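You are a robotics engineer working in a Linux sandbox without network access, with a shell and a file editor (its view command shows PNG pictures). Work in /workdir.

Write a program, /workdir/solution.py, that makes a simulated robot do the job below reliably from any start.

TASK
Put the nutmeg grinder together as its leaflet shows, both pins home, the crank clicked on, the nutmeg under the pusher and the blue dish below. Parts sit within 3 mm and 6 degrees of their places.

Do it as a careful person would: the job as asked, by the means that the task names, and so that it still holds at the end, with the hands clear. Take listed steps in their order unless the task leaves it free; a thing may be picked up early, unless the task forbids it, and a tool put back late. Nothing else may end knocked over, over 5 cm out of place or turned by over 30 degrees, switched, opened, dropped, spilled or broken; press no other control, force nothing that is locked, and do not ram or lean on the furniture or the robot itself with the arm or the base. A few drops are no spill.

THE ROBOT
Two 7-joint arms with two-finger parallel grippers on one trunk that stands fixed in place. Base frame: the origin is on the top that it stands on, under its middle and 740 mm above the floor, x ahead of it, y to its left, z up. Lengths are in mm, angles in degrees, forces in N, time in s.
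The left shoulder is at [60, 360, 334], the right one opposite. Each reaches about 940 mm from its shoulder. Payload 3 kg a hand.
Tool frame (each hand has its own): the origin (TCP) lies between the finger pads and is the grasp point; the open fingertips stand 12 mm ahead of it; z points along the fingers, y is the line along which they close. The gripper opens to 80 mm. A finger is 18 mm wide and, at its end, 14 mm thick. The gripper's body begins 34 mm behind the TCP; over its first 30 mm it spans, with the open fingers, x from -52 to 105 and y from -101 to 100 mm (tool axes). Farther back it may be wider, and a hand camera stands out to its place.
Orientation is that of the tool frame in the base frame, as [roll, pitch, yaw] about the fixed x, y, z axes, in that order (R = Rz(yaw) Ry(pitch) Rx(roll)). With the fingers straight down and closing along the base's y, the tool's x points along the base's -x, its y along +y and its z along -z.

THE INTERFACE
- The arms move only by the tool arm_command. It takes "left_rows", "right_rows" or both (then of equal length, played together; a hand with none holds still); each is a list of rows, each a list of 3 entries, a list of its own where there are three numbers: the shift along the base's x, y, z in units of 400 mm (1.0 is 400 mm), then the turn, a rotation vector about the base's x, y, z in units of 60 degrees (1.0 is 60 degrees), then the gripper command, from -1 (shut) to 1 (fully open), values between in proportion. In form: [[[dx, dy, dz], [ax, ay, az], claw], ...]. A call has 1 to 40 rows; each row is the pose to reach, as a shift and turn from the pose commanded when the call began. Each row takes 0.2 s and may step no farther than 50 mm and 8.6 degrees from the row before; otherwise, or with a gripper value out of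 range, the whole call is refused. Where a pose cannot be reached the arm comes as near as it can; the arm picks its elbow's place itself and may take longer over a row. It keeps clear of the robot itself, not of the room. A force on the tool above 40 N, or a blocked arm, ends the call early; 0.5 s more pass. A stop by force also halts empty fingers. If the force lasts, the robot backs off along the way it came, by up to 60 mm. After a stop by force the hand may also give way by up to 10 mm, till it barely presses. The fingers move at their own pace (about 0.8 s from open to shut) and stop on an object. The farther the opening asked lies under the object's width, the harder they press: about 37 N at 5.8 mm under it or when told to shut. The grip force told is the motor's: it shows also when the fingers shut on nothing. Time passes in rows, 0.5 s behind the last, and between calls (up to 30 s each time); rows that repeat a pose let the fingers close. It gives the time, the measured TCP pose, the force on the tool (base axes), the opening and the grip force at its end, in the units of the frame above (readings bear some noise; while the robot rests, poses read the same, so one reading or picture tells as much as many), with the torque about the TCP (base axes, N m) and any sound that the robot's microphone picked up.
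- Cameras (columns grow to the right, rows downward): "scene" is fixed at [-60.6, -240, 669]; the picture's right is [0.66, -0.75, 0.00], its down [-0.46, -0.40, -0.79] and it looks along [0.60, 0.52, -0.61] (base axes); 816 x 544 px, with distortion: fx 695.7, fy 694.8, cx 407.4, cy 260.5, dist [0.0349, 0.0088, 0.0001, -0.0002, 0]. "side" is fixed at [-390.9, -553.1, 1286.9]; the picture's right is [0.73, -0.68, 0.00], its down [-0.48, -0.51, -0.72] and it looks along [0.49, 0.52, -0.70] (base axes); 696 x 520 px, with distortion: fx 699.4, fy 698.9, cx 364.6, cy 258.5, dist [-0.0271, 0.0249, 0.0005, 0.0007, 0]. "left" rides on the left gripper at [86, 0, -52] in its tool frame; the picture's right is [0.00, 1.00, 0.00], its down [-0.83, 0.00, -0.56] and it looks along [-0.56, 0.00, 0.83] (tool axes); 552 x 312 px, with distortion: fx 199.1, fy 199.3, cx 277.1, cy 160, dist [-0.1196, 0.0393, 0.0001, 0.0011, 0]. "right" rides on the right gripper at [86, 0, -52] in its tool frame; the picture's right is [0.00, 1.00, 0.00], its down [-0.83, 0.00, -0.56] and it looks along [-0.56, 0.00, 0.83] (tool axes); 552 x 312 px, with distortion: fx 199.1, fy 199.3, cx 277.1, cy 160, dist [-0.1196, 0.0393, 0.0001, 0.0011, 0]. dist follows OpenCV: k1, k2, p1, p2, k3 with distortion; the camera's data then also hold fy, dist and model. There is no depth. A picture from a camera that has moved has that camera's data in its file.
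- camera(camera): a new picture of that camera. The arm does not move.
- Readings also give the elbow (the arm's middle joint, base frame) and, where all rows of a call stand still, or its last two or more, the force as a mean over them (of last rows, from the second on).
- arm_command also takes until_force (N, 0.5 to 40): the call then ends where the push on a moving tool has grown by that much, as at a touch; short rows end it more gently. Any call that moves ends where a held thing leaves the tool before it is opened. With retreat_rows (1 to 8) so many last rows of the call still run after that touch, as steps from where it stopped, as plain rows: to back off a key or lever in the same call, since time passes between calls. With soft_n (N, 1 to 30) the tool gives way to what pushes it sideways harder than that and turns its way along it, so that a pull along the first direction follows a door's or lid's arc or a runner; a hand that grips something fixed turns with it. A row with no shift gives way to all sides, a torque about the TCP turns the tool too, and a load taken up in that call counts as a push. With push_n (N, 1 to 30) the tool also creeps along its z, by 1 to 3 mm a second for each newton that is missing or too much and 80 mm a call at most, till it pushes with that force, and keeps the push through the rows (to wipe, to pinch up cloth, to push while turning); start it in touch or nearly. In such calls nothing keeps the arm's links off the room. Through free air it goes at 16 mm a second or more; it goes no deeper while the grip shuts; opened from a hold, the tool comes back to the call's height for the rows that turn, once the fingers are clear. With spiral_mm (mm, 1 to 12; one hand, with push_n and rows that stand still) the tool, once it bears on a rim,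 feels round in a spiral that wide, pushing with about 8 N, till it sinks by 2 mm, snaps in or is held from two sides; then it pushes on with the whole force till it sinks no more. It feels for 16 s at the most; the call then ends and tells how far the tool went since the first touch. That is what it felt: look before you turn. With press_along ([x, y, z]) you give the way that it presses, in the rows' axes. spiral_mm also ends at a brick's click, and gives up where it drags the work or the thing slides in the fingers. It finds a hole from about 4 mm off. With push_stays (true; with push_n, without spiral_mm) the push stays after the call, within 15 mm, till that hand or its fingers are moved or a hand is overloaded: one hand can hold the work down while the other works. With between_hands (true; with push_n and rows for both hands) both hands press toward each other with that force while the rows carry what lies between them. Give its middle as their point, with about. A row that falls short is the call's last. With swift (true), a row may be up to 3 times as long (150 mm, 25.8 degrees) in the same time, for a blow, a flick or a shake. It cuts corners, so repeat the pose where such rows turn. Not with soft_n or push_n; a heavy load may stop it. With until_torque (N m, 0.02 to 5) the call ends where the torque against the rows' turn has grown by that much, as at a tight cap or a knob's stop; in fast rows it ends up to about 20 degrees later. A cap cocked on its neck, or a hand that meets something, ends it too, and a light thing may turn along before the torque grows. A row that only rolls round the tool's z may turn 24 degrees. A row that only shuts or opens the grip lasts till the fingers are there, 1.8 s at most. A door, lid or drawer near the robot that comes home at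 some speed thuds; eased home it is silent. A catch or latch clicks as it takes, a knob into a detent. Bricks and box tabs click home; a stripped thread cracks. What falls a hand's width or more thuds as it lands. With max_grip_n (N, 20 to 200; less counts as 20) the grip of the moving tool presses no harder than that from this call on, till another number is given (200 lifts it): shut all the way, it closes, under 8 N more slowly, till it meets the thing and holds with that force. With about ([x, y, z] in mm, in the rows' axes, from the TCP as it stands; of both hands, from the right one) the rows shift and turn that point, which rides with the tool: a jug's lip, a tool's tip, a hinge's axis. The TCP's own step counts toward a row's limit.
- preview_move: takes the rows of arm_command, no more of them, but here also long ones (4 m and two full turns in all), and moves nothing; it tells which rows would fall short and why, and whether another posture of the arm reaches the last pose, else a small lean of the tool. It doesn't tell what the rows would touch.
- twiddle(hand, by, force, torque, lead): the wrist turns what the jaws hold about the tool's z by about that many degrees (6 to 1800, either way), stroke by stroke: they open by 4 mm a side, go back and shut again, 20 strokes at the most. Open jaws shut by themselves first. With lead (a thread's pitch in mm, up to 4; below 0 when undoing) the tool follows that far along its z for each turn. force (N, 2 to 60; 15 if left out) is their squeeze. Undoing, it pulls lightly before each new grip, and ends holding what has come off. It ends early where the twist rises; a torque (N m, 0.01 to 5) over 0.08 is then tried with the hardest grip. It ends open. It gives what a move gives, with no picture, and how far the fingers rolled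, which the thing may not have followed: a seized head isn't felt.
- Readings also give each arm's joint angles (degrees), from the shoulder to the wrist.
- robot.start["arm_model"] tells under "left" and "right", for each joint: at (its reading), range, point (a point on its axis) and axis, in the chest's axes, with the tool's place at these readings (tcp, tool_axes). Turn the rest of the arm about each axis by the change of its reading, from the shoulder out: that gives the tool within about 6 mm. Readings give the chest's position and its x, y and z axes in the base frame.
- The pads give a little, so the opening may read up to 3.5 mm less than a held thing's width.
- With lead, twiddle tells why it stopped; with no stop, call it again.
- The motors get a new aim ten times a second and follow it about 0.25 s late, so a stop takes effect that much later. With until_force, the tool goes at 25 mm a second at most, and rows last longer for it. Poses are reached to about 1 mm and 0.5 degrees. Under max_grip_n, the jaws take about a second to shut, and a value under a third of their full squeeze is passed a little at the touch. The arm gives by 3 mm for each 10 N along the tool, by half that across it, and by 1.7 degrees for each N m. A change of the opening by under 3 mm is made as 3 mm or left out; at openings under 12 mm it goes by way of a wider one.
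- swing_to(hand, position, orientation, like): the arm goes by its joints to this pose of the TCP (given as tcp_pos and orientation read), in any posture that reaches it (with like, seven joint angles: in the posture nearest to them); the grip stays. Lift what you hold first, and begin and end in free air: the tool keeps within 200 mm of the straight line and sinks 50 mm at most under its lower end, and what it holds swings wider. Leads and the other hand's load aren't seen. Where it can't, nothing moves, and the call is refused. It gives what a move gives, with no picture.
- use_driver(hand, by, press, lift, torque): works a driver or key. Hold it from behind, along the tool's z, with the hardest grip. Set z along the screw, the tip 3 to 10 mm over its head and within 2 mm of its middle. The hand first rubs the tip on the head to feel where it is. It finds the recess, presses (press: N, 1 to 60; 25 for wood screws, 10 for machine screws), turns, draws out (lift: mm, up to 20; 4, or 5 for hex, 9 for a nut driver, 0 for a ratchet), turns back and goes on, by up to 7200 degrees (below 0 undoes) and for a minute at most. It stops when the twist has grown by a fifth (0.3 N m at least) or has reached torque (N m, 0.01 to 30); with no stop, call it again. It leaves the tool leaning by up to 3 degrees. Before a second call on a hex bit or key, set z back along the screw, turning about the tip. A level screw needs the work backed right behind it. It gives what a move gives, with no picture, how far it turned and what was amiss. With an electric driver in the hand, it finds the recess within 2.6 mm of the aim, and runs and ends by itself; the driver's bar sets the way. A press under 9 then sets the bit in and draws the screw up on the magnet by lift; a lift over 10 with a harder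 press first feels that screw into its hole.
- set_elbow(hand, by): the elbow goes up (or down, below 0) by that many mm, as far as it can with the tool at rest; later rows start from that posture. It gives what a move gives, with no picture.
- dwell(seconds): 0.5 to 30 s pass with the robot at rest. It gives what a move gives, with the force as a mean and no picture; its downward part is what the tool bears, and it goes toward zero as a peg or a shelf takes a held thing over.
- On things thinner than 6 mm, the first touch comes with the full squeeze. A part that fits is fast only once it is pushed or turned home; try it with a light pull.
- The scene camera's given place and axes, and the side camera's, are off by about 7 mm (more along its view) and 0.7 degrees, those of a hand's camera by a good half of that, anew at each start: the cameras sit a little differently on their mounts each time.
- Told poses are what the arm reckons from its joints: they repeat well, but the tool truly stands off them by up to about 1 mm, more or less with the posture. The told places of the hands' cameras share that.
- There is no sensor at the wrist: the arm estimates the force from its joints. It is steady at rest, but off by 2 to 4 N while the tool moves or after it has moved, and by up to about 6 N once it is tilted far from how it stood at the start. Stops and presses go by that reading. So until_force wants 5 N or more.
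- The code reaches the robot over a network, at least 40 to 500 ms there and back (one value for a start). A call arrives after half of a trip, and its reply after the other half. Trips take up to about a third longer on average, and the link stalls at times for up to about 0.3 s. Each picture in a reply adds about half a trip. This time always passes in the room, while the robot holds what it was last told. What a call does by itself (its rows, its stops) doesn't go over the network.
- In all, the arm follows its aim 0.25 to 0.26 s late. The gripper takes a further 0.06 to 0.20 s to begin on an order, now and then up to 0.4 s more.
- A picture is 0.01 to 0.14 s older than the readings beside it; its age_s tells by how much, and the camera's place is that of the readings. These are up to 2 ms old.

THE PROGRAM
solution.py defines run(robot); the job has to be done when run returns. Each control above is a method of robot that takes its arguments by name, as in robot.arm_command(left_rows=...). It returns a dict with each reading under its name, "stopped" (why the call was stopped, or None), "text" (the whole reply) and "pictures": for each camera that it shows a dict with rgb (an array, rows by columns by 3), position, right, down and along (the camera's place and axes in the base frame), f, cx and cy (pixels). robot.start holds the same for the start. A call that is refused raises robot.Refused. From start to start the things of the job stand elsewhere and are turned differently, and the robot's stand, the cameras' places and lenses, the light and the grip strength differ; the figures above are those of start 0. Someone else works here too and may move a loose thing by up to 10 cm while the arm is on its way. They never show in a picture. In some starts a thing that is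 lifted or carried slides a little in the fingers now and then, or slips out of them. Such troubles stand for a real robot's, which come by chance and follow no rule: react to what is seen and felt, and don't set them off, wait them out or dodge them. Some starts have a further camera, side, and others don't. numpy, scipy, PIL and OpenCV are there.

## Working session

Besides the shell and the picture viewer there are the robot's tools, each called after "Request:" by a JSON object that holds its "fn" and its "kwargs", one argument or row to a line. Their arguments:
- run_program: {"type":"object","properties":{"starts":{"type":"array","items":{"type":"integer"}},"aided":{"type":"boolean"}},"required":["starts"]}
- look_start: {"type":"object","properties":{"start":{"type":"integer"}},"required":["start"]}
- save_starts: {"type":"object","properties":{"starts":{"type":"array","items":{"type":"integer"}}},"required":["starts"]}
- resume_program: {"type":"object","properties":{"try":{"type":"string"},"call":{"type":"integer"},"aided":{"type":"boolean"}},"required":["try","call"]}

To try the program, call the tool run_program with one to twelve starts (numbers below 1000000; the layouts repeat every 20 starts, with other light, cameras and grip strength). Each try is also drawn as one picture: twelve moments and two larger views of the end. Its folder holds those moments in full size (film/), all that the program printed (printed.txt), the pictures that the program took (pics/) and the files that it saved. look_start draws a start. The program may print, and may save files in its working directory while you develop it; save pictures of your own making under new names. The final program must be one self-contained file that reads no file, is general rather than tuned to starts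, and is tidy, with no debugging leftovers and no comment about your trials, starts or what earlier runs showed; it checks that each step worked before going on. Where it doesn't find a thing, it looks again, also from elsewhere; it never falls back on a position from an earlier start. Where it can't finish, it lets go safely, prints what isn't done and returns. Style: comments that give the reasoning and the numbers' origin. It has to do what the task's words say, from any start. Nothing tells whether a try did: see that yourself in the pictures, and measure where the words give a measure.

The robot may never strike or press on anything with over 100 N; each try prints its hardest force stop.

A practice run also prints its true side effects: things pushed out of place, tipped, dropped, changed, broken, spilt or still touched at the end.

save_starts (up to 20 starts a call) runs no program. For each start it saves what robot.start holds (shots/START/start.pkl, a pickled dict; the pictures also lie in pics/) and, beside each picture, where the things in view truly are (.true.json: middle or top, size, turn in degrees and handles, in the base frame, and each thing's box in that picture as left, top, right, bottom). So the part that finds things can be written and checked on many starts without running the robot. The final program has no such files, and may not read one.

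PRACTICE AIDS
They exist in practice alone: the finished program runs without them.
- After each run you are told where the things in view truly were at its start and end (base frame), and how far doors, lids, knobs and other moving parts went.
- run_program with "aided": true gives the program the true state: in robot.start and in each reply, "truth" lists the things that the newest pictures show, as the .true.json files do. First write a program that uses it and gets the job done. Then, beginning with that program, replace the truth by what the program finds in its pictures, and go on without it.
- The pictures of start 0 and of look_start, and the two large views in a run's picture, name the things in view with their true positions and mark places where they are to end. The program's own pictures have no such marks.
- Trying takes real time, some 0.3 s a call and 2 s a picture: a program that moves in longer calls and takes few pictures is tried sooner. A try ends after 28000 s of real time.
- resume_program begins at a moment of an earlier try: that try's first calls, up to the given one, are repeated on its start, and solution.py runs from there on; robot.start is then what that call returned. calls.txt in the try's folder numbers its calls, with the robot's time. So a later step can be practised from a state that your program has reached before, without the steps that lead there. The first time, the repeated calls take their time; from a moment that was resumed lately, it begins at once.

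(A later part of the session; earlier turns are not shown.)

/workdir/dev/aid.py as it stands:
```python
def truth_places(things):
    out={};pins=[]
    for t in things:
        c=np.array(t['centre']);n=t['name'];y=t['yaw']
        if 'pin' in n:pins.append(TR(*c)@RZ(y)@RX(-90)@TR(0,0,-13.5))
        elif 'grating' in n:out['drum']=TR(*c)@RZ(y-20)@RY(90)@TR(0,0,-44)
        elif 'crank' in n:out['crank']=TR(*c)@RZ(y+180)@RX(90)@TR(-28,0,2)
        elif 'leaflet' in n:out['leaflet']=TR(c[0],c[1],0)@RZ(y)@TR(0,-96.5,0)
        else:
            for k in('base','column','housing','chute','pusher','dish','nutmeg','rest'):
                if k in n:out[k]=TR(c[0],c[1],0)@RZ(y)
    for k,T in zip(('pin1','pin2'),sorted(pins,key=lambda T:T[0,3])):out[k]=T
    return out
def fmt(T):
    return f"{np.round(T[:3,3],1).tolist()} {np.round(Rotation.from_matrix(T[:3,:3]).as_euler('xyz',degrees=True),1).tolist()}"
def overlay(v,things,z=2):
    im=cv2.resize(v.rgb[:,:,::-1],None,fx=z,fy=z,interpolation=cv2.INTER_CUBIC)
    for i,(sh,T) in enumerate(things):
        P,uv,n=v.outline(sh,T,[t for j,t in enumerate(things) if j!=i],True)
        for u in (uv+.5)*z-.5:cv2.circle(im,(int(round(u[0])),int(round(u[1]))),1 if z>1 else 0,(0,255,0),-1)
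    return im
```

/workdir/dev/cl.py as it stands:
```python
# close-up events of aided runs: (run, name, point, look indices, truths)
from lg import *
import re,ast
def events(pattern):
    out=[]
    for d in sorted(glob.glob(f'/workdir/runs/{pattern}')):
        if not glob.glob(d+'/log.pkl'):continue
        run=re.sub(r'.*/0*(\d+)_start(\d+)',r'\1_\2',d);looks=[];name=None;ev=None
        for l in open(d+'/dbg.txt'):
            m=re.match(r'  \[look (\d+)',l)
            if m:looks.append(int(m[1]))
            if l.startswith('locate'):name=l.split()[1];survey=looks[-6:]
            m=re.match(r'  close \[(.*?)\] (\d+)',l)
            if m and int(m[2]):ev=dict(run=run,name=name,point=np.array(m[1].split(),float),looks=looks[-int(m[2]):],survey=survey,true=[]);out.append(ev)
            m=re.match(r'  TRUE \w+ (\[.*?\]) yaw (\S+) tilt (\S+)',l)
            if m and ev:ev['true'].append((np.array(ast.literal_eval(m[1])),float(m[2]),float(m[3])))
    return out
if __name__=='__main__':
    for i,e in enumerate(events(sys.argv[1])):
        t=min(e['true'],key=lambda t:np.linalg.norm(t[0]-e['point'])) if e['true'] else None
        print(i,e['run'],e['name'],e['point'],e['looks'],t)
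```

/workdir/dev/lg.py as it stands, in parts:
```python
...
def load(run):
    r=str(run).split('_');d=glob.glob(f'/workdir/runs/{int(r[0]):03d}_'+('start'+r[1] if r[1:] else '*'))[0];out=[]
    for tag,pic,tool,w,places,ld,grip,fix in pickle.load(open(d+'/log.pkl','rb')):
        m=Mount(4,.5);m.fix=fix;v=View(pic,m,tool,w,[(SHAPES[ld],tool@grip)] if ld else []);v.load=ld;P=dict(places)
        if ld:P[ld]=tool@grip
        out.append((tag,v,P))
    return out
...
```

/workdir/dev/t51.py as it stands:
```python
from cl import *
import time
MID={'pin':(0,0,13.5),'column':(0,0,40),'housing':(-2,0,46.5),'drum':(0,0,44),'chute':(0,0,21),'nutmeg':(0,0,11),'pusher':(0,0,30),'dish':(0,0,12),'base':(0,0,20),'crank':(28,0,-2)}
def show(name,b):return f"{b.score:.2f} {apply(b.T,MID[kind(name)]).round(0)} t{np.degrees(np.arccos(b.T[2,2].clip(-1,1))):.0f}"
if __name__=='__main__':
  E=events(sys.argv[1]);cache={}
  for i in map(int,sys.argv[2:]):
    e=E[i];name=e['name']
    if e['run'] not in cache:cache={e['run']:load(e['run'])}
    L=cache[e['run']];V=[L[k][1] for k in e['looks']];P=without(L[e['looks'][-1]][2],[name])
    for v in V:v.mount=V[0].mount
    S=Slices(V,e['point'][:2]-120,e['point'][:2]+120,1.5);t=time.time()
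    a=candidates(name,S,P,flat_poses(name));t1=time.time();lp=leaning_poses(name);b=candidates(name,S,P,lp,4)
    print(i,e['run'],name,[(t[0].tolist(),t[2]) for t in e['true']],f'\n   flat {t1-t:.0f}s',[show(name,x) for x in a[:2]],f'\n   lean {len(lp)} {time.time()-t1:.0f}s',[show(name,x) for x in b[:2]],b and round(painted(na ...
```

View /workdir/pics/a.png

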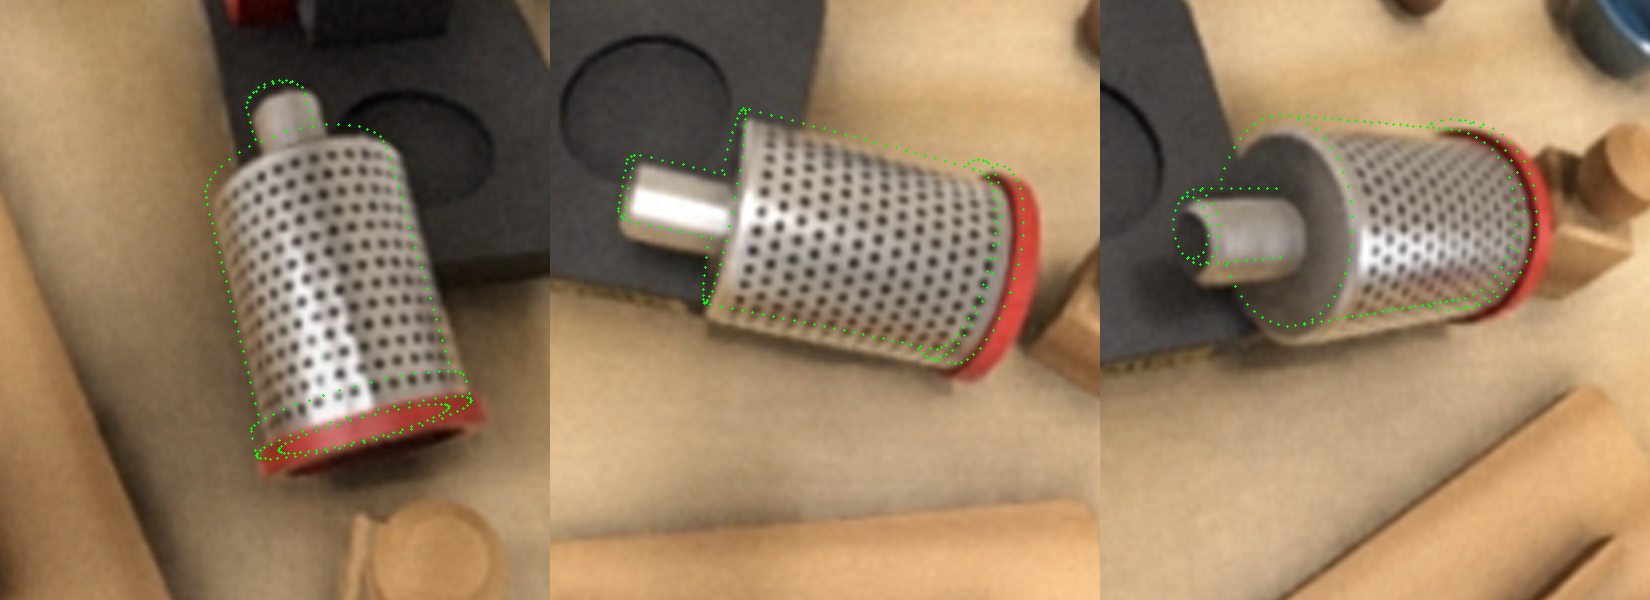

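```bash
cd /workdir/dev; export OMP_NUM_THREADS=1 OPENBLAS_NUM_THREADS=1; sed -i 's/m=Mount(4,.5);m.fix=fix;/m=Mount(.2,.05);m.fix=fix;m.kept=fix.copy();/' lg.py; sed -i 's/for v in V:v.mount=V\[0\].mount/V[0].mount.sharpness=[l[1].mount.sharpness[0] for l in L[:9]]\n    for v in V:v.mount=V[0].mount/' t51.py; (python3 t51.py '056_*' 2 4 5 6 7 8 10 12 16 > o1.txt 2>&1 & python3 t51.py '056_*' 49 50 52 53 54 55 56 58 > o2.txt 2>&1; wait); cat o1.txt o2.txt
```

```text
2 56_23 column [([300.0, 409.0, 15.0], 90.0)] 
   flat 1s ['0.52 [300. 410.  15.] t90', '0.48 [300. 410.  15.] t90'] 
   lean 36 7s ['0.55 [301. 410.  14.] t91', '0.55 [301. 410.  14.] t90'] 0.0
4 56_26 pin1 [([401.0, 238.0, 19.0], 90.0), ([482.0, 159.0, 19.0], 90.0)] 
   flat 1s ['0.53 [401. 238.  19.] t90', '0.27 [400. 212.  45.] t0'] 
   lean 30 5s ['0.55 [401. 237.  18.] t90', '0.55 [401. 238.  18.] t90'] 1.0
5 56_30 pin1 [([412.0, 190.0, 19.0], 90.0), ([377.0, 336.0, 14.0], 98.0)] 
   flat 1s ['0.32 [329. 331.   9.] t90', '0.28 [303. 215.  46.] t0'] 
   lean 30 5s ['0.51 [378. 336.  13.] t81', '0.51 [377. 336.  13.] t81'] 1.0
6 56_30 pin2 [([337.0, 270.0, 9.0], 90.0), ([411.0, 385.0, 29.0], 92.0)] 
   flat 1s ['0.45 [338. 270.   9.] t90', '0.30 [363. 312.   9.] t90'] 
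   lean 30 5s ['0.55 [337. 271.   8.] t89', '0.55 [337. 271.   8.] t89'] 1.0
7 56_30 drum [([524.0, 333.0, 36.0], 75.0)] 
   flat 1s ['0.28 [530. 336.  24.] t93'] 
   lean 18 6s ['0.62 [524. 333.  35.] t74', '0.62 [524. 333.  35.] t74'] 1.0
8 56_30 drum [([524.0, 333.0, 36.0], 75.0)] 
   flat 1s ['0.29 [530. 336.  24.] t93'] 
   lean 18 6s ['0.60 [524. 333.  35.] t74', '0.60 [524. 333.  35.] t74'] 1.0
10 56_31 pin1 [([202.0, 238.0, 9.0], 90.0), ([468.0, 67.0, 19.0], 90.0)] 
   flat 1s ['0.13 [465.  66.  25.] t90', '-0.00 [490.  43.  25.] t90'] 
   lean 30 6s ['0.22 [442.  47.  22.] t114', '0.21 [439.  48.  19.] t110'] 1.0
12 56_32 nutmeg [([580.0, -1368.0, -729.0], 128.0)] 
   flat 1s ['0.26 [534. 248.  21.] t0', '0.25 [535. 248.  27.] t0'] 
   lean 0 0s [] []
16 56_32 pusher [([412.0, 381.0, 177.0], 1.0)] 
   flat 1s ['0.27 [396. 336.  30.] t90', '0.24 [442. 240.  24.] t90'] 
   lean 30 6s ['0.32 [395. 337.  29.] t88', '0.32 [395. 337.  29.] t88'] 0.0
49 56_36 pin1 [([362.0, 136.0, 19.0], 90.0), ([366.0, 272.0, 16.0], 102.0)] 
   flat 1s ['0.30 [403. 262.   9.] t90', '0.28 [380. 251.  35.] t0'] 
   lean 30 6s ['0.46 [394. 232.   6.] t101', '0.46 [394. 233.   5.] t101'] 1.0
50 56_37 pin1 [([390.0, 150.0, 19.0], 90.0), ([482.0, 116.0, 19.0], 90.0)] 
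   flat 1s ['0.53 [390. 150.  19.] t90', '0.22 [421. 125.  19.] t90'] 
   lean 30 6s ['0.53 [390. 150.  19.] t89', '0.53 [390. 150.  19.] t89'] 1.0
52 56_39 column [([412.0, 393.0, 56.0], 0.0)] 
   flat 1s ['0.29 [376.  76.  15.] t90', '0.26 [329.  76.  15.] t90'] 
   lean 36 7s ['0.39 [351. 134.  20.] t89', '0.39 [350. 135.  17.] t91'] 0.0
53 56_39 column [([412.0, 393.0, 56.0], 0.0)] 
   flat 1s ['0.25 [193. 129.  15.] t90', '0.23 [207.   1.  15.] t90'] 
   lean 36 7s ['0.32 [216. 102.  16.] t89', '0.31 [216. 102.  15.] t90'] 0.0
54 56_39 drum [([490.0, 401.0, 37.0], 100.0)] 
   flat 1s ['0.42 [487. 398.  40.] t93', '0.36 [487. 399.  39.] t90'] 
   lean 18 7s ['0.46 [489. 400.  36.] t95', '0.41 [489. 401.  36.] t96'] 1.0
55 56_39 drum [([555.0, 453.0, 23.0], 93.0)] 
   flat 1s ['0.57 [555. 452.  24.] t93', '0.28 [575. 374.  24.] t92'] 
   lean 18 7s ['0.58 [555. 453.  22.] t93', '0.58 [555. 453.  22.] t92'] 1.0
56 56_40 column [([476.0, 377.0, 56.0], 0.0)] 
   flat 1s ['0.61 [476. 378.  56.] t0', '0.22 [476. 339.  31.] t90'] 
   lean 36 7s ['0.39 [415. 312.  29.] t90', '0.39 [415. 311.  29.] t91'] 0.0
58 56_40 housing [([205.0, 252.0, 27.0], 90.0)] 
   flat 3s ['0.51 [205. 253.  27.] t90', '0.37 [205. 254.  27.] t90'] 
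   lean 144 22s ['0.36 [204. 252.  29.] t91', '0.35 [204. 253.  28.] t92'] 0.0
```

```bash
cd /workdir; grep -h "  pushed" runs/04[5-9]*/dbg.txt runs/05*/dbg.txt | awk '{print $4}' | sort -n | head -12 | tr '\n' ' '; echo; grep -h "  pushed" runs/04[5-9]*/dbg.txt runs/05*/dbg.txt | awk '{print $3}' | sort -n | tail -22 | tr '\n' ' '; echo; grep -n -B8 -A4 "40 N" runs/056_start36/dbg.txt | cut -c1-220; grep -h "  down" runs/0[45]*/dbg.txt | cut -c1-120 | tail -32;  grep -h "no way" runs/056*/dbg.txt | cut -c1-220 | head
```

```text
-0.0 0.9 1.3 1.7 2.4 2.7 2.9 3.1 3.2 3.7 3.7 3.8 
6.2 6.8 6.8 6.8 6.9 6.9 7.0 7.1 7.1 7.2 7.2 7.3 7.4 7.5 7.5 7.7 7.8 7.9 8.0 8.9 12.0 12.6 
39-  load base [-0.2  0.4 -0.2 -0.1 -0.1 -0.1] 0.56 410 43.9
40-     truth-mine [ 0.9  0.3 -0.2] truth in tool [-4.8 33.9 10.9]
41-  [look 17 call 81 t 159]
42-  stayed 0.97 360 
43-  load base [-0.3  0.4 -0.2 -0.  -0.1  0.1] 0.59 405 43.9
44-     truth-mine [ 0.6 -0.6 -1.1] truth in tool [-4.4 33.8 12.2]
45-   way left 8 44
46-  down [393.1, 336.8, 1.0] [-0.5, 0.1, -0.6] [  0.2   0.8 -16.1]
47:   stop: arm_command stopped in row 1 (left hand): the force on the tool passed its limit at 40 N (the readings are from after the stop); the commanded pose is now the measured one
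48-  [look 18 call 89 t 178]
49-  stands [-1.5 -1.3  0.   0.  -0.  -0.5] 0.61
50-take column left 8.0 0 [197.7, 104.9, 70.0] [-180.0, -20.0, 153.5] -> [357.5, 337.1, 86.0] [180.0, -20.0, 179.3]
51-  [look 19 call 93 t 183]
  down [339.9, 310.1, 0.6] [-0.2, 0.1, -0.1] [ -1.2  -3.  -10.4]
  down [339.7, 349.5, -0.1] [0.1, -0.3, 15.1] [  1.1   1.2 -13.2]
  down [460.5, 430.0, 0.3] [-0.0, 0.0, 90.2] [3.1 0.2 0.5]
  down [255.0, 401.7, -0.0] [0.2, 0.3, -134.9] [ 0.7 -2.3  1.3]
  down [440.5, 375.5, 0.2] [-0.2, -0.0, 16.9] [  0.   -1.4 -14.4]
  down [315.3, 431.8, 0.4] [0.1, 0.1, 90.1] [-1.4 -3.3  2. ]
  down [382.6, 142.6, 22.1] [-90.1, -0.3, 0.1] [-1.8 -4.2  1.5]
  down [398.4, 492.8, 0.1] [-0.1, 0.1, 3.0] [ -1.3   0.4 -15.9]
  down [420.1, 332.0, 0.7] [-0.4, -0.1, -2.4] [  1.2  -1.8 -13.4]
  down [551.2, 278.5, 0.3] [0.1, -0.2, 45.3] [2.1 0.8 1.4]
  down [199.8, 279.2, 17.5] [0.4, 0.0, -40.2] [2.1 0.9 3.6]
  down [673.5, 268.7, -0.2] [-0.2, -0.1, -90.3] [-0.4 -2.5  3.1]
  down [353.6, 309.9, 7.9] [-90.1, 0.2, -100.3] [-1.1  0.   3.4]
  down [304.7, 273.5, 8.3] [-90.1, 0.2, -45.0] [-2.2  0.5  3.5]
  down [310.8, 190.6, 13.9] [90.6, -0.1, 98.3] [-1.8 -0.3  1.1]
  down [309.6, 189.7, 14.0] [90.9, -0.4, 97.4] [-2.  -0.7  2.2]
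  down [309.4, 189.7, 14.1] [91.0, -0.1, 96.6] [ 0.1 -1.7  3. ]
  down [308.9, 190.0, 14.4] [90.7, -0.2, 95.0] [-0.8 -0.9  1.3]
  down [307.7, 188.4, 14.7] [90.9, -0.3, 93.6] [-2.1 -0.8  2.8]
  down [304.8, 187.5, 13.9] [90.7, 0.0, 90.5] [-0.6 -0.4  1.6]
  down [305.7, 187.2, 14.2] [90.9, -0.3, 91.1] [-2.7 -0.9  3.4]
  down [388.0, 353.0, 0.5] [-0.1, -0.0, 1.8] [-1.7  0.4 -5.9]
  down [472.0, 355.8, 0.1] [0.1, -0.1, -0.6] [ -2.1   0.  -10.8]
  down [272.5, 226.4, 0.1] [-0.1, -0.1, 45.0] [ 0.2 -0.9  0.3]
  down [504.4, 413.7, 8.9] [0.1, 0.4, -44.8] [-1.3  0.   0.7]
  down [393.1, 336.8, 1.0] [-0.5, 0.1, -0.6] [  0.2   0.8 -16.1]
  down [434.1, 277.7, 0.3] [-0.1, -0.1, 0.4] [ -0.3   0.2 -13.5]
  down [445.6, 391.4, 0.4] [0.0, 0.0, -0.4] [ -1.5  -0.3 -16.6]
  down [611.3, 239.6, -0.3] [-0.1, -0.1, 89.9] [-0.7 -0.8  0.6]
  down [569.5, 418.1, 25.5] [7.3, 89.5, 108.3] [-2.2 -1.4  0.7]
  down [545.8, 438.7, 0.6] [0.2, 0.2, -0.1] [-2.4  0.9  1.9]
  down [436.4, 344.9, 0.7] [0.1, -0.2, -0.1] [ -0.9   0.3 -10. ]
   no way right 14.6 [18.4 -4.7] [ 69.  41.   0. 105.  -9.  31.  71.] [72. 65.  0. 50. -4. 44. 85.] [ 62.  42.   8. 105. -19.  32.  77.]
   no way right 14.4 [19.1 -3.7] [  69.   41.    0.  105.  -10.   31. -103.] [ 72.  65.   0.  49.  -6.  44. -93.] [ 59.  42.  10. 105. -22.  33. -95.]
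```

```bash
cd /workdir; wc -l src/*.py; ls dev bak; cat src/i_job.py
```

```text
   102 src/a_geom.py
   158 src/b_parts.py
    84 src/c_kin.py
    83 src/d_space.py
   217 src/e_vision.py
   251 src/f_find.py
   294 src/g_arm.py
   469 src/h_plan.py
   688 src/i_job.py
  2346 total
bak:
final_054.py
src_042
src_046
src_051
src_056

dev:
aid.py
armarm.pkl
build.py
c_kin_swivel.py.txt
cal20.pkl
cl.py
core.py
d.sh
dbg.py
dimfit.py
drop.py
ds.py
e.py
e1.py
e2.py
e3.py
e4.py
exp1.py
exp2.py
exp3.py
exp4.py
exp5.py
exp6.py
expjob.py
fit15.pkl
geom.py
lg.py
lib0.py
mkstate.py
models0.py
o1.txt
o2.txt
off.py
p5.py
plot.py
postures.txt
prof.out
rect.py
res.py
rp.py
sheet.py
show.py
show2.py
sites.pkl
state.py
sub.py
sv.py
t1.py
t10.py
t11.py
t12.py
t13.py
t14.py
t15.py
t16.py
t17.py
t18.py
t19.py
t2.py
t20.py
t21.py
t22.py
t23.py
t24.py
t25.py
t26.py
t27.py
t28.py
t29.py
t3.py
t30.py
t31.py
t32.py
t33.py
t34.py
t35.py
t36.py
t37.py
t38.py
t39.py
t4.py
t40.py
t41.py
t42.py
t43.py
t44.py
t45.py
t5.py
t50.py
t51.py
t52.py
t53.py
t6.py
t7.py
t8.py
t9.py
why.py
zoom.py


# ---------------------------------------------------------------------------
# The job
# ---------------------------------------------------------------------------

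# The table lies in front of the left arm. From 350 mm up, these six camera places (x, y, the hand's
# heading) show all of it twice or more; the differing headings bring out how the camera sits on its hand.
SURVEY = ((250, 170, -20), (440, 150, -90), (620, 170, -170), (620, 350, -180), (440, 350, -110), (260, 360, 0))
TABLE = ((100, -30), (800, 700))
PARKING = {"left": TR(600, 400, 640) @ RY(-40) @ lean(90, 0), "right": TR(460, -260, 320) @ DOWN}
TRIES = 8
# Only where nothing else helps may plans use up nearly half of the hand's 4 mm of air, and then also turn the
# elbow aside. Close to its own foot, the arm gains reach so, above all with its forearm rolled over.
RESORTS = ((0.0, (0,)), (1.8, (0,)), (1.8, (0, 10, -10, 15, -15, 20, -20, 60)))
# Headings (from the base's x) along which a part shows well, and how deep it sits.
SIGHTS = {"pin1": (135, 45, 160), "pin2": (135, 45, 160), "drum": (110, 140, 80), "crank": (30, 60, 0), "dish": (130, 90, 170)}
NEAR = 2.0      # mm before a hole's mouth at which a part is lined up
# Where the mouth is tried if a part lands on its rim; the fits leave about half a mm a side.
PECKS = [(0, 0)] + [(r * np.cos(a), r * np.sin(a)) for r, first in ((0.9, 0), (1.7, 0.5))
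                    for a in first + np.pi / 3 * np.array([0, 3, 1, 4, 2, 5])]


class Job:
    def __init__(self, robot):
        self.robot, self.reply = robot, robot.start
        self.places = {}            # the pose of each thing, as last seen
        self.built = ["base"]       # the parts that are on the grinder
        self.lost = set()           # things that are no longer where they were last seen
        self.faint = set()          # things that were missed in a picture though they had not moved
        self.tries = 0              # how often the present step has failed
        self.arms = self.left, self.right = [Arm(self, hand, PARKING[hand]) for hand in ("left", "right")]
        self.left.other, self.right.other = self.right, self.left

    def call(self, control, **arguments):
        reply = getattr(self.robot, control)(**arguments)
        if "left_tcp_pos" in reply:     # a picture comes without readings
            self.reply = reply
        dbg_call(self, control, arguments, reply)
        return reply

    # Looking ---------------------------------------------------------------

    def survey(self, aside=0):
        """Pictures of the whole table; `aside` gives other places to look from."""
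        views = []
        for x, y, heading in SURVEY:
            T = lean(heading + 20 * aside, 34)
            T[:3, 3] = np.array([x + 40 * aside, y - 30 * abs(aside), 350]) - (T @ CAMERA)[:3, 3]
            views += self.left.look_from([shifted(T, UP * higher) for higher in (0, 50, 100)])
        return views

    def look_at(self, arm, point, heading, slope, reach):
        arm.other.park()
        return arm.look_from(plan_views(arm, self.places, point, heading, slope, reach))

    def calibrate(self, views, reaches):
        """Fits all known things and the cameras' mounts to each other."""
        bodies = {name: resting(name, T, 3, 3) for name, T in self.places.items() if name != "leaflet"}
        for mount in {view.mount for view in views}:
            mount.forget()
        fit(list(bodies.values()), views, reaches, learn=True)
        self.places.update({name: body.T for name, body in bodies.items()})
        dbg("cal", [a.mount.fix.round(2) for a in self.arms], {n: round(float(b.score), 2) for n, b in bodies.items()})

    def find_everything(self):
        self.places, self.lost, views = {}, set(), []
        for arm in self.arms:
            arm.mount = Mount()
        for aside in (0, 1, -1):
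            views += self.survey(aside)
            # Things of a clear colour are found though the camera is unsure; they tell how it sits.
            for names, slack in ((("base", "dish", "chute"), 3.5), (LYING, 1.5)):
                slices = Slices(views, *TABLE, slack)
                for name in names:
                    bodies = [] if name in self.places else candidates(name, slices, self.places)
                    if bodies and bodies[0].score > (SURE if name in SEATS else LIKELY):
                        self.places[name] = bodies[0].T
                if self.places:
                    self.calibrate(views, (6, 3))
            # The hand goes down for a closer look only when it knows where the leaflet stands.
            for name in SEATS if "leaflet" in self.places else ():
                if name not in self.places:
                    self.locate(name, slices, dict(self.places), False)
            missing = [name for name in LYING if name not in self.places]
            if not missing:
                break
        else:
            raise Trouble("not found: " + ", ".join(missing))
        self.places["rest"] = rest_under(self.places)
        self.calibrate(views, (3,))
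        # Close, slanting pictures tell a camera's shift from its turn; the right camera is measured here too.
        base = self.places["base"][:3, 3] + UP * 20
        for heading in (60, 170):
            views += self.look_at(self.left, base, heading, 55, 170)
        self.calibrate(views, (3,))
        for point, heading, slope, reach in ((base - [0, 90, 0], 0, 90, 300), (base, 40, 55, 190), (base, 130, 60, 190)):
            views += self.look_at(self.right, point, heading, slope, reach)
            self.calibrate(views, (12, 6, 3) if reach == 300 else (6, 3))
        # Pictures from before and after a thing was moved don't belong in one fit.
        for view in views:
            self.watch(view)
        if "base" in self.lost:
            raise Trouble("the base has moved between the pictures")

    def watch(self, view):
        """Notes the things on the table that should show in a picture, but don't."""
        for name in {"base", *self.steps_left()} - {self.left.load, self.right.load} - self.faint:
            _, uv, across = view.outline(SHAPES[name], self.places[name], others(self.places, name))
            if len(uv) > {"nutmeg": 15, "base": 120}.get(name, 50) and view.match(uv, across, 3, 1.5)[1].mean() < ABSENT:
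                self.lost.add(name)
                dbg("MISSED", name, len(uv), view.match(uv, across, 3, 1.5)[1].mean().round(2))

    def look_round(self, aside=0):
        """Looks whether all things are where they were, and searches for those that are not."""
        views = self.survey(aside)
        for name in {"base", *self.steps_left()} - {self.left.load, self.right.load}:
            body = self.grinder(3) if name == "base" else resting(name, self.places[name], 3, 4)
            fit([body], views, (3,), others(self.places, *(self.built if name == "base" else [name])))
            dbg("  still", name, round(body.score, 2), body.points)
            if body.score < LIKELY:
                self.lost.add(name)
                continue
            if name in self.lost:
                self.lost.remove(name)
                self.faint.add(name)
            self.relocate(name, body.T)
        for more in ([], [aside + 1], [aside - 1]):
            if self.lost:
                views += [view for aside in more for view in self.survey(aside)]
                self.search(views)
        if self.lost:
            raise Trouble("not found: " + ", ".join(sorted(self.lost)))

    def search(self, views):
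        """Looks for the lost things on the table. The part whose turn it is may also have fallen into its seat."""
        slices = Slices(views, *TABLE, 1.5)
        for name in sorted(self.lost):
            known = without(self.places, [*self.lost, *(self.built if name == "base" else [])])
            if self.locate(name, slices, known, True):
                self.lost.remove(name)
            elif [name] == self.steps_left()[:1]:
                self.lost.remove(name)
                self.built.append(name)
                last, self.places[name] = self.places[name], self.seat(name)
                try:
                    self.inspect(name, self.left, least=LIKELY)
                except Trouble:
                    self.places[name] = last

    def locate(self, name, slices, known, fallen):
        """Looks from three sides at the places that the slices suggest for a part, and where it was last, till it
        is seen within 120 mm of one. Notes its pose and tells whether it was."""
        bodies, before, tried = candidates(name, slices, known, fallen), dict(self.places), []
        spots = [body.T for body in bodies if body.score > ABSENT]
        if fallen:
            last = pose(middle_of(name, self.places[name]) * [1, 1, 0]) @ LYING[name][0][0]
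            spots.insert(int(bool(bodies) and bodies[0].score > SURE), last)
        dbg("locate", name, [(round(b.score, 2), middle_of(name, b.T).round().tolist()) for b in bodies[:4]])
        for T in spots:
            point = middle_of(name, T)
            if len(tried) < 3 and all(np.linalg.norm(point - other) > 60 for other in tried):
                tried.append(point)
                self.relocate(name, T)      # so that the hand keeps clear of it
                views = [view for heading, slope in ((160, 55), (90, 70), (20, 55))
                         for view in self.look_at(self.left, point, heading, slope, 200)]
                close = Slices(views, point[:2] - 120, point[:2] + 120, 1.5)
                found = candidates(name, close, known, fallen) if views else bodies
                dbg("  close", point.round(), len(views), [(round(b.score, 2), middle_of(name, b.T).round().tolist()) for b in found[:3]])
                dbg_true(name, point)
                if found and found[0].score > LIKELY:
                    self.relocate(name, found[0].T)
                    dbg("refound", name, fmt(found[0].T))
                    return True
        self.places = before
        return False

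    def relocate(self, name, T):
        """Notes a part's new pose; what is built on it goes along."""
        poses = {name: T}
        for other in self.built[1:]:
            if SEATS[other].taker in poses:
                poses[other] = T @ inv(self.places[name]) @ self.places[other]
        self.places.update(poses)

    def grinder(self, mm):
        base = self.places["base"]
        return Body([(name, inv(base) @ self.places[name]) for name in self.built], base, (mm, mm, 0, 0, 0, 0.75 * mm))

    def see_grinder(self, views):
        """Corrects the place of the grinder as a whole, if enough of it shows."""
        body = self.grinder(2)
        fit([body], views, (4, 2), others(self.places, *self.built))
        dbg("  grinder", body.move.round(1), round(body.score, 2), body.points)
        if body.points > 120:
            if body.score < ABSENT:
                self.lost.add("base")
                raise Trouble("the grinder is not where it was")
            self.relocate("base", body.T)
        dbg_seen(self, 'base')

    def see_part(self, name, views, mm, degrees, along=0.0):
        """Corrects the pose of a part on the grinder, where the joints' play lets it lean. `along` is how far
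        it may be from there on the way in. Tells how well it was seen."""
        T, way, screens = self.places[name], self.way_in(name), others(self.places, name)
        axes = inv(T) @ pose(middle_of(name, T), self.places["base"][:3, :3])
        sigma = np.maximum([mm, mm, 0.4], np.abs(way @ (T @ axes)[:3, :3]) * along)
        starts = [T] + [shifted(self.seat(name), -way * short) for short in range(0, 29, 4) if name in PUSHED]
        bodies = [Body([(name, EYE4)], S, (*sigma, degrees, degrees, degrees), axes) for S in starts]
        if name == "crank":     # friction stops its swing up to some 15 degrees from plumb
            bodies = [Body([(name, EYE4)], T @ RZ(a), (mm, mm, along, degrees, degrees, 6)) for a in (0, 7, -7, 14, -14, 21, -21)]
        for body in bodies:
            fit([body], views, (2 * max(mm, along) + 1, 2), screens)
        # Where the pictures leave it open, the part is taken to be where the hand has left it.
        body = max(bodies, key=lambda body: body.score + 0.07 * (body is bodies[0] and name in PUSHED))
        dbg("  part", name, body.move.round(1), round(body.score, 2), body.points, round(painted(name, body.T, views, screens), 2))
        if body.points < (12 if name == "nutmeg" else 35):
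            return 0.0
        # Edges between faces of one strong colour hardly show from close by, but the colour does. The drum's
        # holes offer edges for any outline, so in the chute only the nutmeg's colour counts.
        score = max(body.score * (name != "nutmeg"), SURE * painted(name, body.T, views, screens) * (len(views) > 1))
        if score > ABSENT:
            self.relocate(name, body.T)
        dbg_seen(self, name)
        return score

    def way_in(self, name):
        return self.places[SEATS[name].taker][:3, :3] @ SEATS[name].way

    def see_load(self, arm, view):
        """Corrects how the part lies in the fingers, and notes whether it has slid there.

        The hand's own camera hardly tells how far away the part is, so the fit keeps close to the pose in
        which it was taken. A slide shows in that its edges leave the pixels where they last were; the
        changing background alone spoils up to a third of them."""
        arm.check_load()
        if arm.marks and len(arm.marks[0]) > 10:
            offset, weight = view.match(*arm.marks, 0, 0.7)
            stayed = ((np.abs(offset) < 0.6) & (weight > 0.15)).mean()
            arm.slid = bool(arm.slid or stayed < 0.5)
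            dbg("  stayed", round(stayed, 2), len(offset), "SLID" * int(stayed < 0.5))
        screens = others(self.places, arm.load)
        body = Body([(arm.load, EYE4)], arm.taken, (0.5, 0.3, 0.5, 0.5, 0.4, 0.5), inv(arm.taken), held=True)
        fit([body], [view], (4, 2), screens)
< truncated lines 362-510 >
... until_force=8)
        dbg("  corner", self.reply["stopped"], untwist(inv(corner) @ arm.T @ inv(T) @ corner).round(1))
        return True

    def choose(self, planner):
        """The best of the hand poses that a planner gives for either arm, or None."""
        for resort in [0] * 6 + [1] * 6:
            self.dare(resort)
            push = best_of(push._replace(worth=push.worth - cost) for arm, cost in zip(self.arms, (0, 4)) for push in planner(arm))
            if push and push.arm.reaches(push.pose):
                return push
        return None

    def push_home(self, name):
        """Pushes a pin or the drum the last of its way with the fingertips; gives the arm that did it."""
        way = self.way_in(name)
        short = max((self.seat(name) - self.places[name])[:3, 3] @ way, 0) + 2
        push = self.choose(lambda arm: plan_pushes(arm, name, self.places, short))
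        if not push:
            raise Trouble(f"no hand has room to push the {name} home")
        arm, T = push.arm, push.pose
        arm.travel(shifted(T, -way * (short + 25)), push.opening)
        arm.move(shifted(T, -way * (short + 6)), 5)
        arm.settle(shifted(T, -way * (short + 6)))
        # The tower gives way by up to 12 mm before it pushes back, so the push goes on past the seat, in
        # steps with the force read at rest.
        free = None
        for _ in range(int(short + 18)):
            self.call("arm_command", **arm.step(way))
            free = arm.force() @ way if free is None else free
            dbg("  push", round((arm.T[:3, 3] - T[:3, 3]) @ way, 1), round(free - arm.force() @ way, 1))
            if free - arm.force() @ way > 6:
                break
        left = (T[:3, 3] - arm.T[:3, 3]) @ way
        dbg("  pushed", arm.hand, round(-left, 1), round(free - arm.force() @ way, 1), "from", round(short, 1))
        self.call("arm_command", **arm.step(-way * 4))
        arm.move(shifted(T, -way * (short + 25)), 4)
        self.places[name] = shifted(self.seat(name), -way * max(left - 1, 0))
        return arm

    def back_up(self, plan):
        """Sets the other hand's fingertips 2 mm before the drum's rim, since the crank would push it out."""
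        helper, way = plan.arm.other, self.way_in("drum")
        self.dare(1)
        pushes = plan_pushes(helper, "drum", without(self.places, ["crank"]), 0)
        push = pushes and backstop(plan.arm, plan.goal.pose @ inv(plan.arm.grip), pushes)
        if not push:
            raise Trouble("no hand has room to hold the drum in")
        helper.travel(shifted(push.pose, -way * 25), push.opening)
        helper.move(shifted(push.pose, -way * 2), 4)
        helper.settle(shifted(push.pose, -way * 2))

    def click(self, arm):
        """Both hands close in till the crank snaps on, which takes 10 to 18 N."""
        helper, way = arm.other, self.way_in("crank")
        free, clicked, pressed = arm.force() @ way, False, 0
        for _ in range(16):
            reply = self.call("arm_command", **arm.step(way), **helper.step(-way))
            clicked, pressed = "snap" in reply["text"] or "click" in reply["text"], free - arm.force() @ way
            dbg("  click", clicked, round(pressed, 1), round(helper.force() @ way, 1), fmt(inv(self.places["housing"]) @ arm.T @ arm.grip))
            if clicked or pressed > 27 or reply["stopped"]:
                break
        # The arms give by up to 3 mm for 10 N; that is taken back before anything lets go.
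        ease = 0.2 * max(pressed, 0) + 0.5
        self.call("arm_command", **arm.step(-way * ease), **helper.step(way * ease))
        helper.move(shifted(helper.T, way * 25), 4)
        helper.park()
        if not clicked:
            raise Trouble("the crank did not click")

    # Steps -----------------------------------------------------------------

    def seat(self, name):
        return self.places[SEATS[name].taker] @ (HANGING if name == "crank" else SEATS[name].pose)

    def misfit(self, name):
        """How far a part is from its seat: mm along the way in and across it, and degrees other than about a
        round part's axis."""
        seat, T = self.seat(name), self.places[name]
        slant = np.degrees(np.arccos(np.clip(seat[:3, 2] @ T[:3, 2], -1, 1)))
        middle, way = SHAPES[name].tri.mean((0, 1)) * (name != "crank"), self.way_in(name)
        off = apply(seat, middle) - apply(T, middle)
        return off @ way, np.linalg.norm(np.cross(off, way)), slant if name in (*PUSHED, "dish", "nutmeg") else gap(seat, T)[1]

    def steps_left(self):
        return [name for name in SEATS if name not in self.built]

    def dare(self, resort):
        for arm in self.arms:
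            arm.daring, arm.swivels = RESORTS[resort]

    def plan(self, planner, site):
        """What a planner gives for the present places, once the robot has confirmed its reach. If it gives
        nothing, loose parts are set aside, with the base's `site` kept free."""
        for resort in range(len(RESORTS)):
            self.dare(resort)
            for _ in range(14):
                if self.lost:
                    self.look_round()
                plan = planner(self.places)
                if plan is None:
                    aside = plan_aside(self.arms, planner, self.places, self.steps_left(), site)
                    if aside is None:
                        break
                    if self.confirmed(aside):
                        self.shift(aside)
                elif plan is True or self.confirmed(plan):
                    return plan
        raise Trouble("the hands have no room for it")

    def confirmed(self, plan):
        return all(plan.arm.reaches(T @ plan.grasp) for T in (plan.lying, plan.goal.pose))

    def make_room(self):
        """Turns the base to face the hands, and moves parts that could not be reached when their turn comes."""
        self.dare(0)
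        site = plan_site(self.arms, self.places)
        if site is not None:
            self.shift(self.plan(lambda places: plan_shift(self.arms, "base", site, places), site))
        for name in SEATS:
            self.plan(lambda places: True if lack(self.arms, [name], places) < UNDOABLE else None, self.places["base"])

    def bring(self, name):
        """Takes a part to its seat, or as near to it as the fingers can go, and lets go of it."""
        plan = self.plan(lambda places: plan_step(self.arms, name, places), self.places["base"])
        arm, way = plan.arm, self.way_in(name)
        self.take(plan)
        try:
            self.insert(plan)
            if name == "crank":
                self.click(arm)
        except Trouble:
            out = plan.goal.length + 12 - (plan.goal.pose - arm.T @ arm.grip)[:3, 3] @ way
            if arm.load and out > 0 and gap(arm.T @ arm.grip, plan.goal.pose)[0] < plan.goal.length + 30:
                arm.move(shifted(arm.T, -way * out), 4)
            raise
        self.let_go(arm)
        self.built.append(name)
        self.places[name] = shifted(self.seat(name), -way * plan.goal.short * (way[2] > -0.5))
        return arm

    def straighten_crank(self):
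        """Friction stops the crank's swing up to 18 degrees from plumb. The drum, whose rim is easier to get at,
        turns it the rest of the way."""
        for _ in range(3):
            axle = self.places["housing"] @ TR(0, 0, AXLE_Z)
            _, y, z = (inv(axle) @ self.places["crank"] @ BALL)[:3, 3]
            angle = np.degrees(np.arctan2(y, -z))
            spin = axle @ RX(-angle) @ inv(axle)
            push = abs(angle) > 2.5 and self.choose(lambda arm: plan_turns(arm, self.places, spin))
            dbg("  plumb", round(angle, 1), push and (push.arm.hand, round(push.margin, 1), fmt(push.pose)))
            if not push:
                return
            arm = push.arm
            arm.travel(push.pose @ TR(0, 0, -BACK), push.opening)
            arm.settle(push.pose @ TR(0, 0, -BACK))
            if arm.reach_in(push.pose):
                arm.fingers(0)
                dbg("  rim", arm.width, arm.force().round(1))
                arm.rows(line(arm.T, spin @ arm.T, angle=2) + [spin @ arm.T])
                arm.fingers(push.opening)
                self.places["crank"] = self.seat("crank")
            arm.move(arm.T @ TR(0, 0, -BACK), 8)
            self.inspect("crank", arm)

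    def see_tower(self, views, name):
        self.see_grinder(views)
        for part in ("column", "housing"):
            if part in self.built and part != name:
                self.see_part(part, views, 1.5, 1.2)
        return self.see_part(name, views, 1.2, 1.5, 2.5)

    def is_home(self, name):
        """Sideways, the seat leaves a part no more than its play, and the nutmeg may roll to the chute's wall; so
        what counts is how deep it sits. Pictures tell a height less well than a length, but there the part's weight
        helps it home. The dish alone lies loose. The crank is free to turn."""
        short, aside, degrees = self.misfit(name)
        return (-6 < short < (3.5 if SEATS[name].way[2] else 2.2) and aside < (2.6 if name == "dish" else 5) and degrees < (25 if name == "crank" else 4.5)
                or name == "nutmeg")

    def inspect(self, name, arm, home=True, least=ABSENT):
        """Sees how a part sits on the grinder: from where the hand is, and while in doubt from more sides."""
        views, expected = [arm.look()], self.places[name]
        middle = middle_of(name, expected)
        for heading in [*SIGHTS.get(name, (90, 150, 30)), None]:
            self.relocate(name, expected)
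            score = self.see_tower(views, name)
            dbg("  seen", name, round(score, 2), np.round(self.misfit(name), 1), self.reply["time"])
            if heading is None or (score > LIKELY and (self.is_home(name) or not home or len(views) > 1)):
                break
            views += self.look_at(self.left, middle, yaw_of(self.places["base"]) + heading, 85 if name == "nutmeg" else 35, 150)
        for view in views:
            self.watch(view)
        if score < least:
            self.built.remove(name)
            self.lost.add(name)
            raise Trouble(f"the {name} is not seen on the grinder")

    def do_step(self, name):
        pushed = name in PUSHED
        self.inspect(name, self.left if name in self.built else self.bring(name), home=not pushed)
        for _ in range(3 * pushed):
            self.inspect(name, self.push_home(name))
            if self.is_home(name):
                break
        if name == "crank":
            self.straighten_crank()
        dbg("done", name, np.round(self.misfit(name), 1), self.reply["time"])
        if not self.is_home(name):
            if not pushed and name != "crank":
                self.built.remove(name)
            raise Trouble("it sits {:.1f} mm short, {:.1f} mm aside and {:.1f} degrees askew".format(*self.misfit(name)))

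    def put_back(self, arm):
        """Sets down what a hand holds: where it came from, or else on the nearest free spot."""
        name, rest = arm.load, without(self.places, [arm.load])
        spots = table_spots(name, {**rest, name: arm.source}, yaw_of(arm.T @ arm.grip) + np.arange(0, 360, 45), 30)
        spots = sorted(spots[has_air(name, spots, rest)], key=lambda T: sum(gap(T, arm.source)))
        if distance(placed(arm.source[None], load_balls(name, EYE4)), solids_of(rest, but=["rest"]), table=False)[0] > 0:
            spots.insert(0, arm.source)
        for T in spots[:200]:
            if arm.can_be_at(T @ inv(arm.grip), load=False) and arm.can_be_at(shifted(T, UP * 17) @ inv(arm.grip), load=False):
                return self.set_down(arm, T)
        raise Trouble(f"there is no place to set the {name} down")

    def recover(self):
        """Empties the hands and looks at all things anew. If something has moved, that must be found before
        anything is set down, unless the load is the base, which would fill the picture."""
        for arm in self.arms:
            if arm.load:
                if self.lost and arm.load != "base":
                    self.look_round()
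                self.put_back(arm)
        self.look_round((self.tries - 1) % 2)

    def attempt(self, what, step, *arguments):
        """Does a step. If it fails, all is looked at anew, the hands are emptied, and it is tried again."""
        for self.tries in range(TRIES):
            try:
                if self.tries and step != self.find_everything:
                    self.recover()
                return step(*arguments)
            except (Trouble, self.robot.Refused) as trouble:
                print(f"{what}: {trouble}")
                dbg("TROUBLE", what, trouble, self.calls)
        raise Trouble(f"{what} failed {TRIES} times")

    def review(self):
        """Later steps may have disturbed earlier ones, so the finished grinder is looked at from three sides. Gives the
        parts in doubt. Column and housing are right if their pins are home, and the pusher hides the nutmeg."""
        middle, front = apply(self.places["housing"], [0, 0, 30]), yaw_of(self.places["base"])
        views = [view for heading in (140, 90, 50) for view in self.look_at(self.left, middle, front + heading, 30, 190)]
        doubts = []
        for name in ("pin1", "pin2", "drum", "crank", "chute", "pusher", "dish"):
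            score = self.see_tower(views, name)
            dbg("  review", name, round(score, 2), np.round(self.misfit(name), 1))
            if score < ABSENT or not self.is_home(name) or self.misfit(name)[2] > 4.5:
                doubts.append(name)
        return doubts

    def work(self):
        # The left hand may start over the leaflet, so it first draws back toward the table's front.
        self.right.park()
        self.left.move(shifted(self.left.T, [0, -60, max(0, 310 - self.left.T[2, 3])]))
        self.attempt("looking", self.find_everything)
        dbg_truth(self)
        self.attempt("making room", self.make_room)
        for name in SEATS:
            self.attempt(name, self.do_step, name)
        for name in self.attempt("last look", self.review):
            self.attempt(name, self.do_step, name)

    def clear_hands(self):
        """Leaves both hands empty and away from the work, whatever has gone before."""
        def lower(arm):
            arm.push(-UP, arm.T[2, 3], 8)
            self.let_go(arm)

        for arm in self.arms:
            for step in (self.put_back, self.put_back, lower):
                if arm.load:
                    with suppress(Trouble, self.robot.Refused):
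                        step(arm)
        for arm in self.arms * 2:
            with suppress(Trouble, self.robot.Refused):
                arm.park()


def run(robot):
    job = Job(robot)
    try:
        job.work()
    except (Trouble, robot.Refused) as trouble:
        print(f"Not finished: {trouble}. Still to be put in: {', '.join(job.steps_left()) or 'nothing'}.")
    job.clear_hands()
    dbg_end(job)
```

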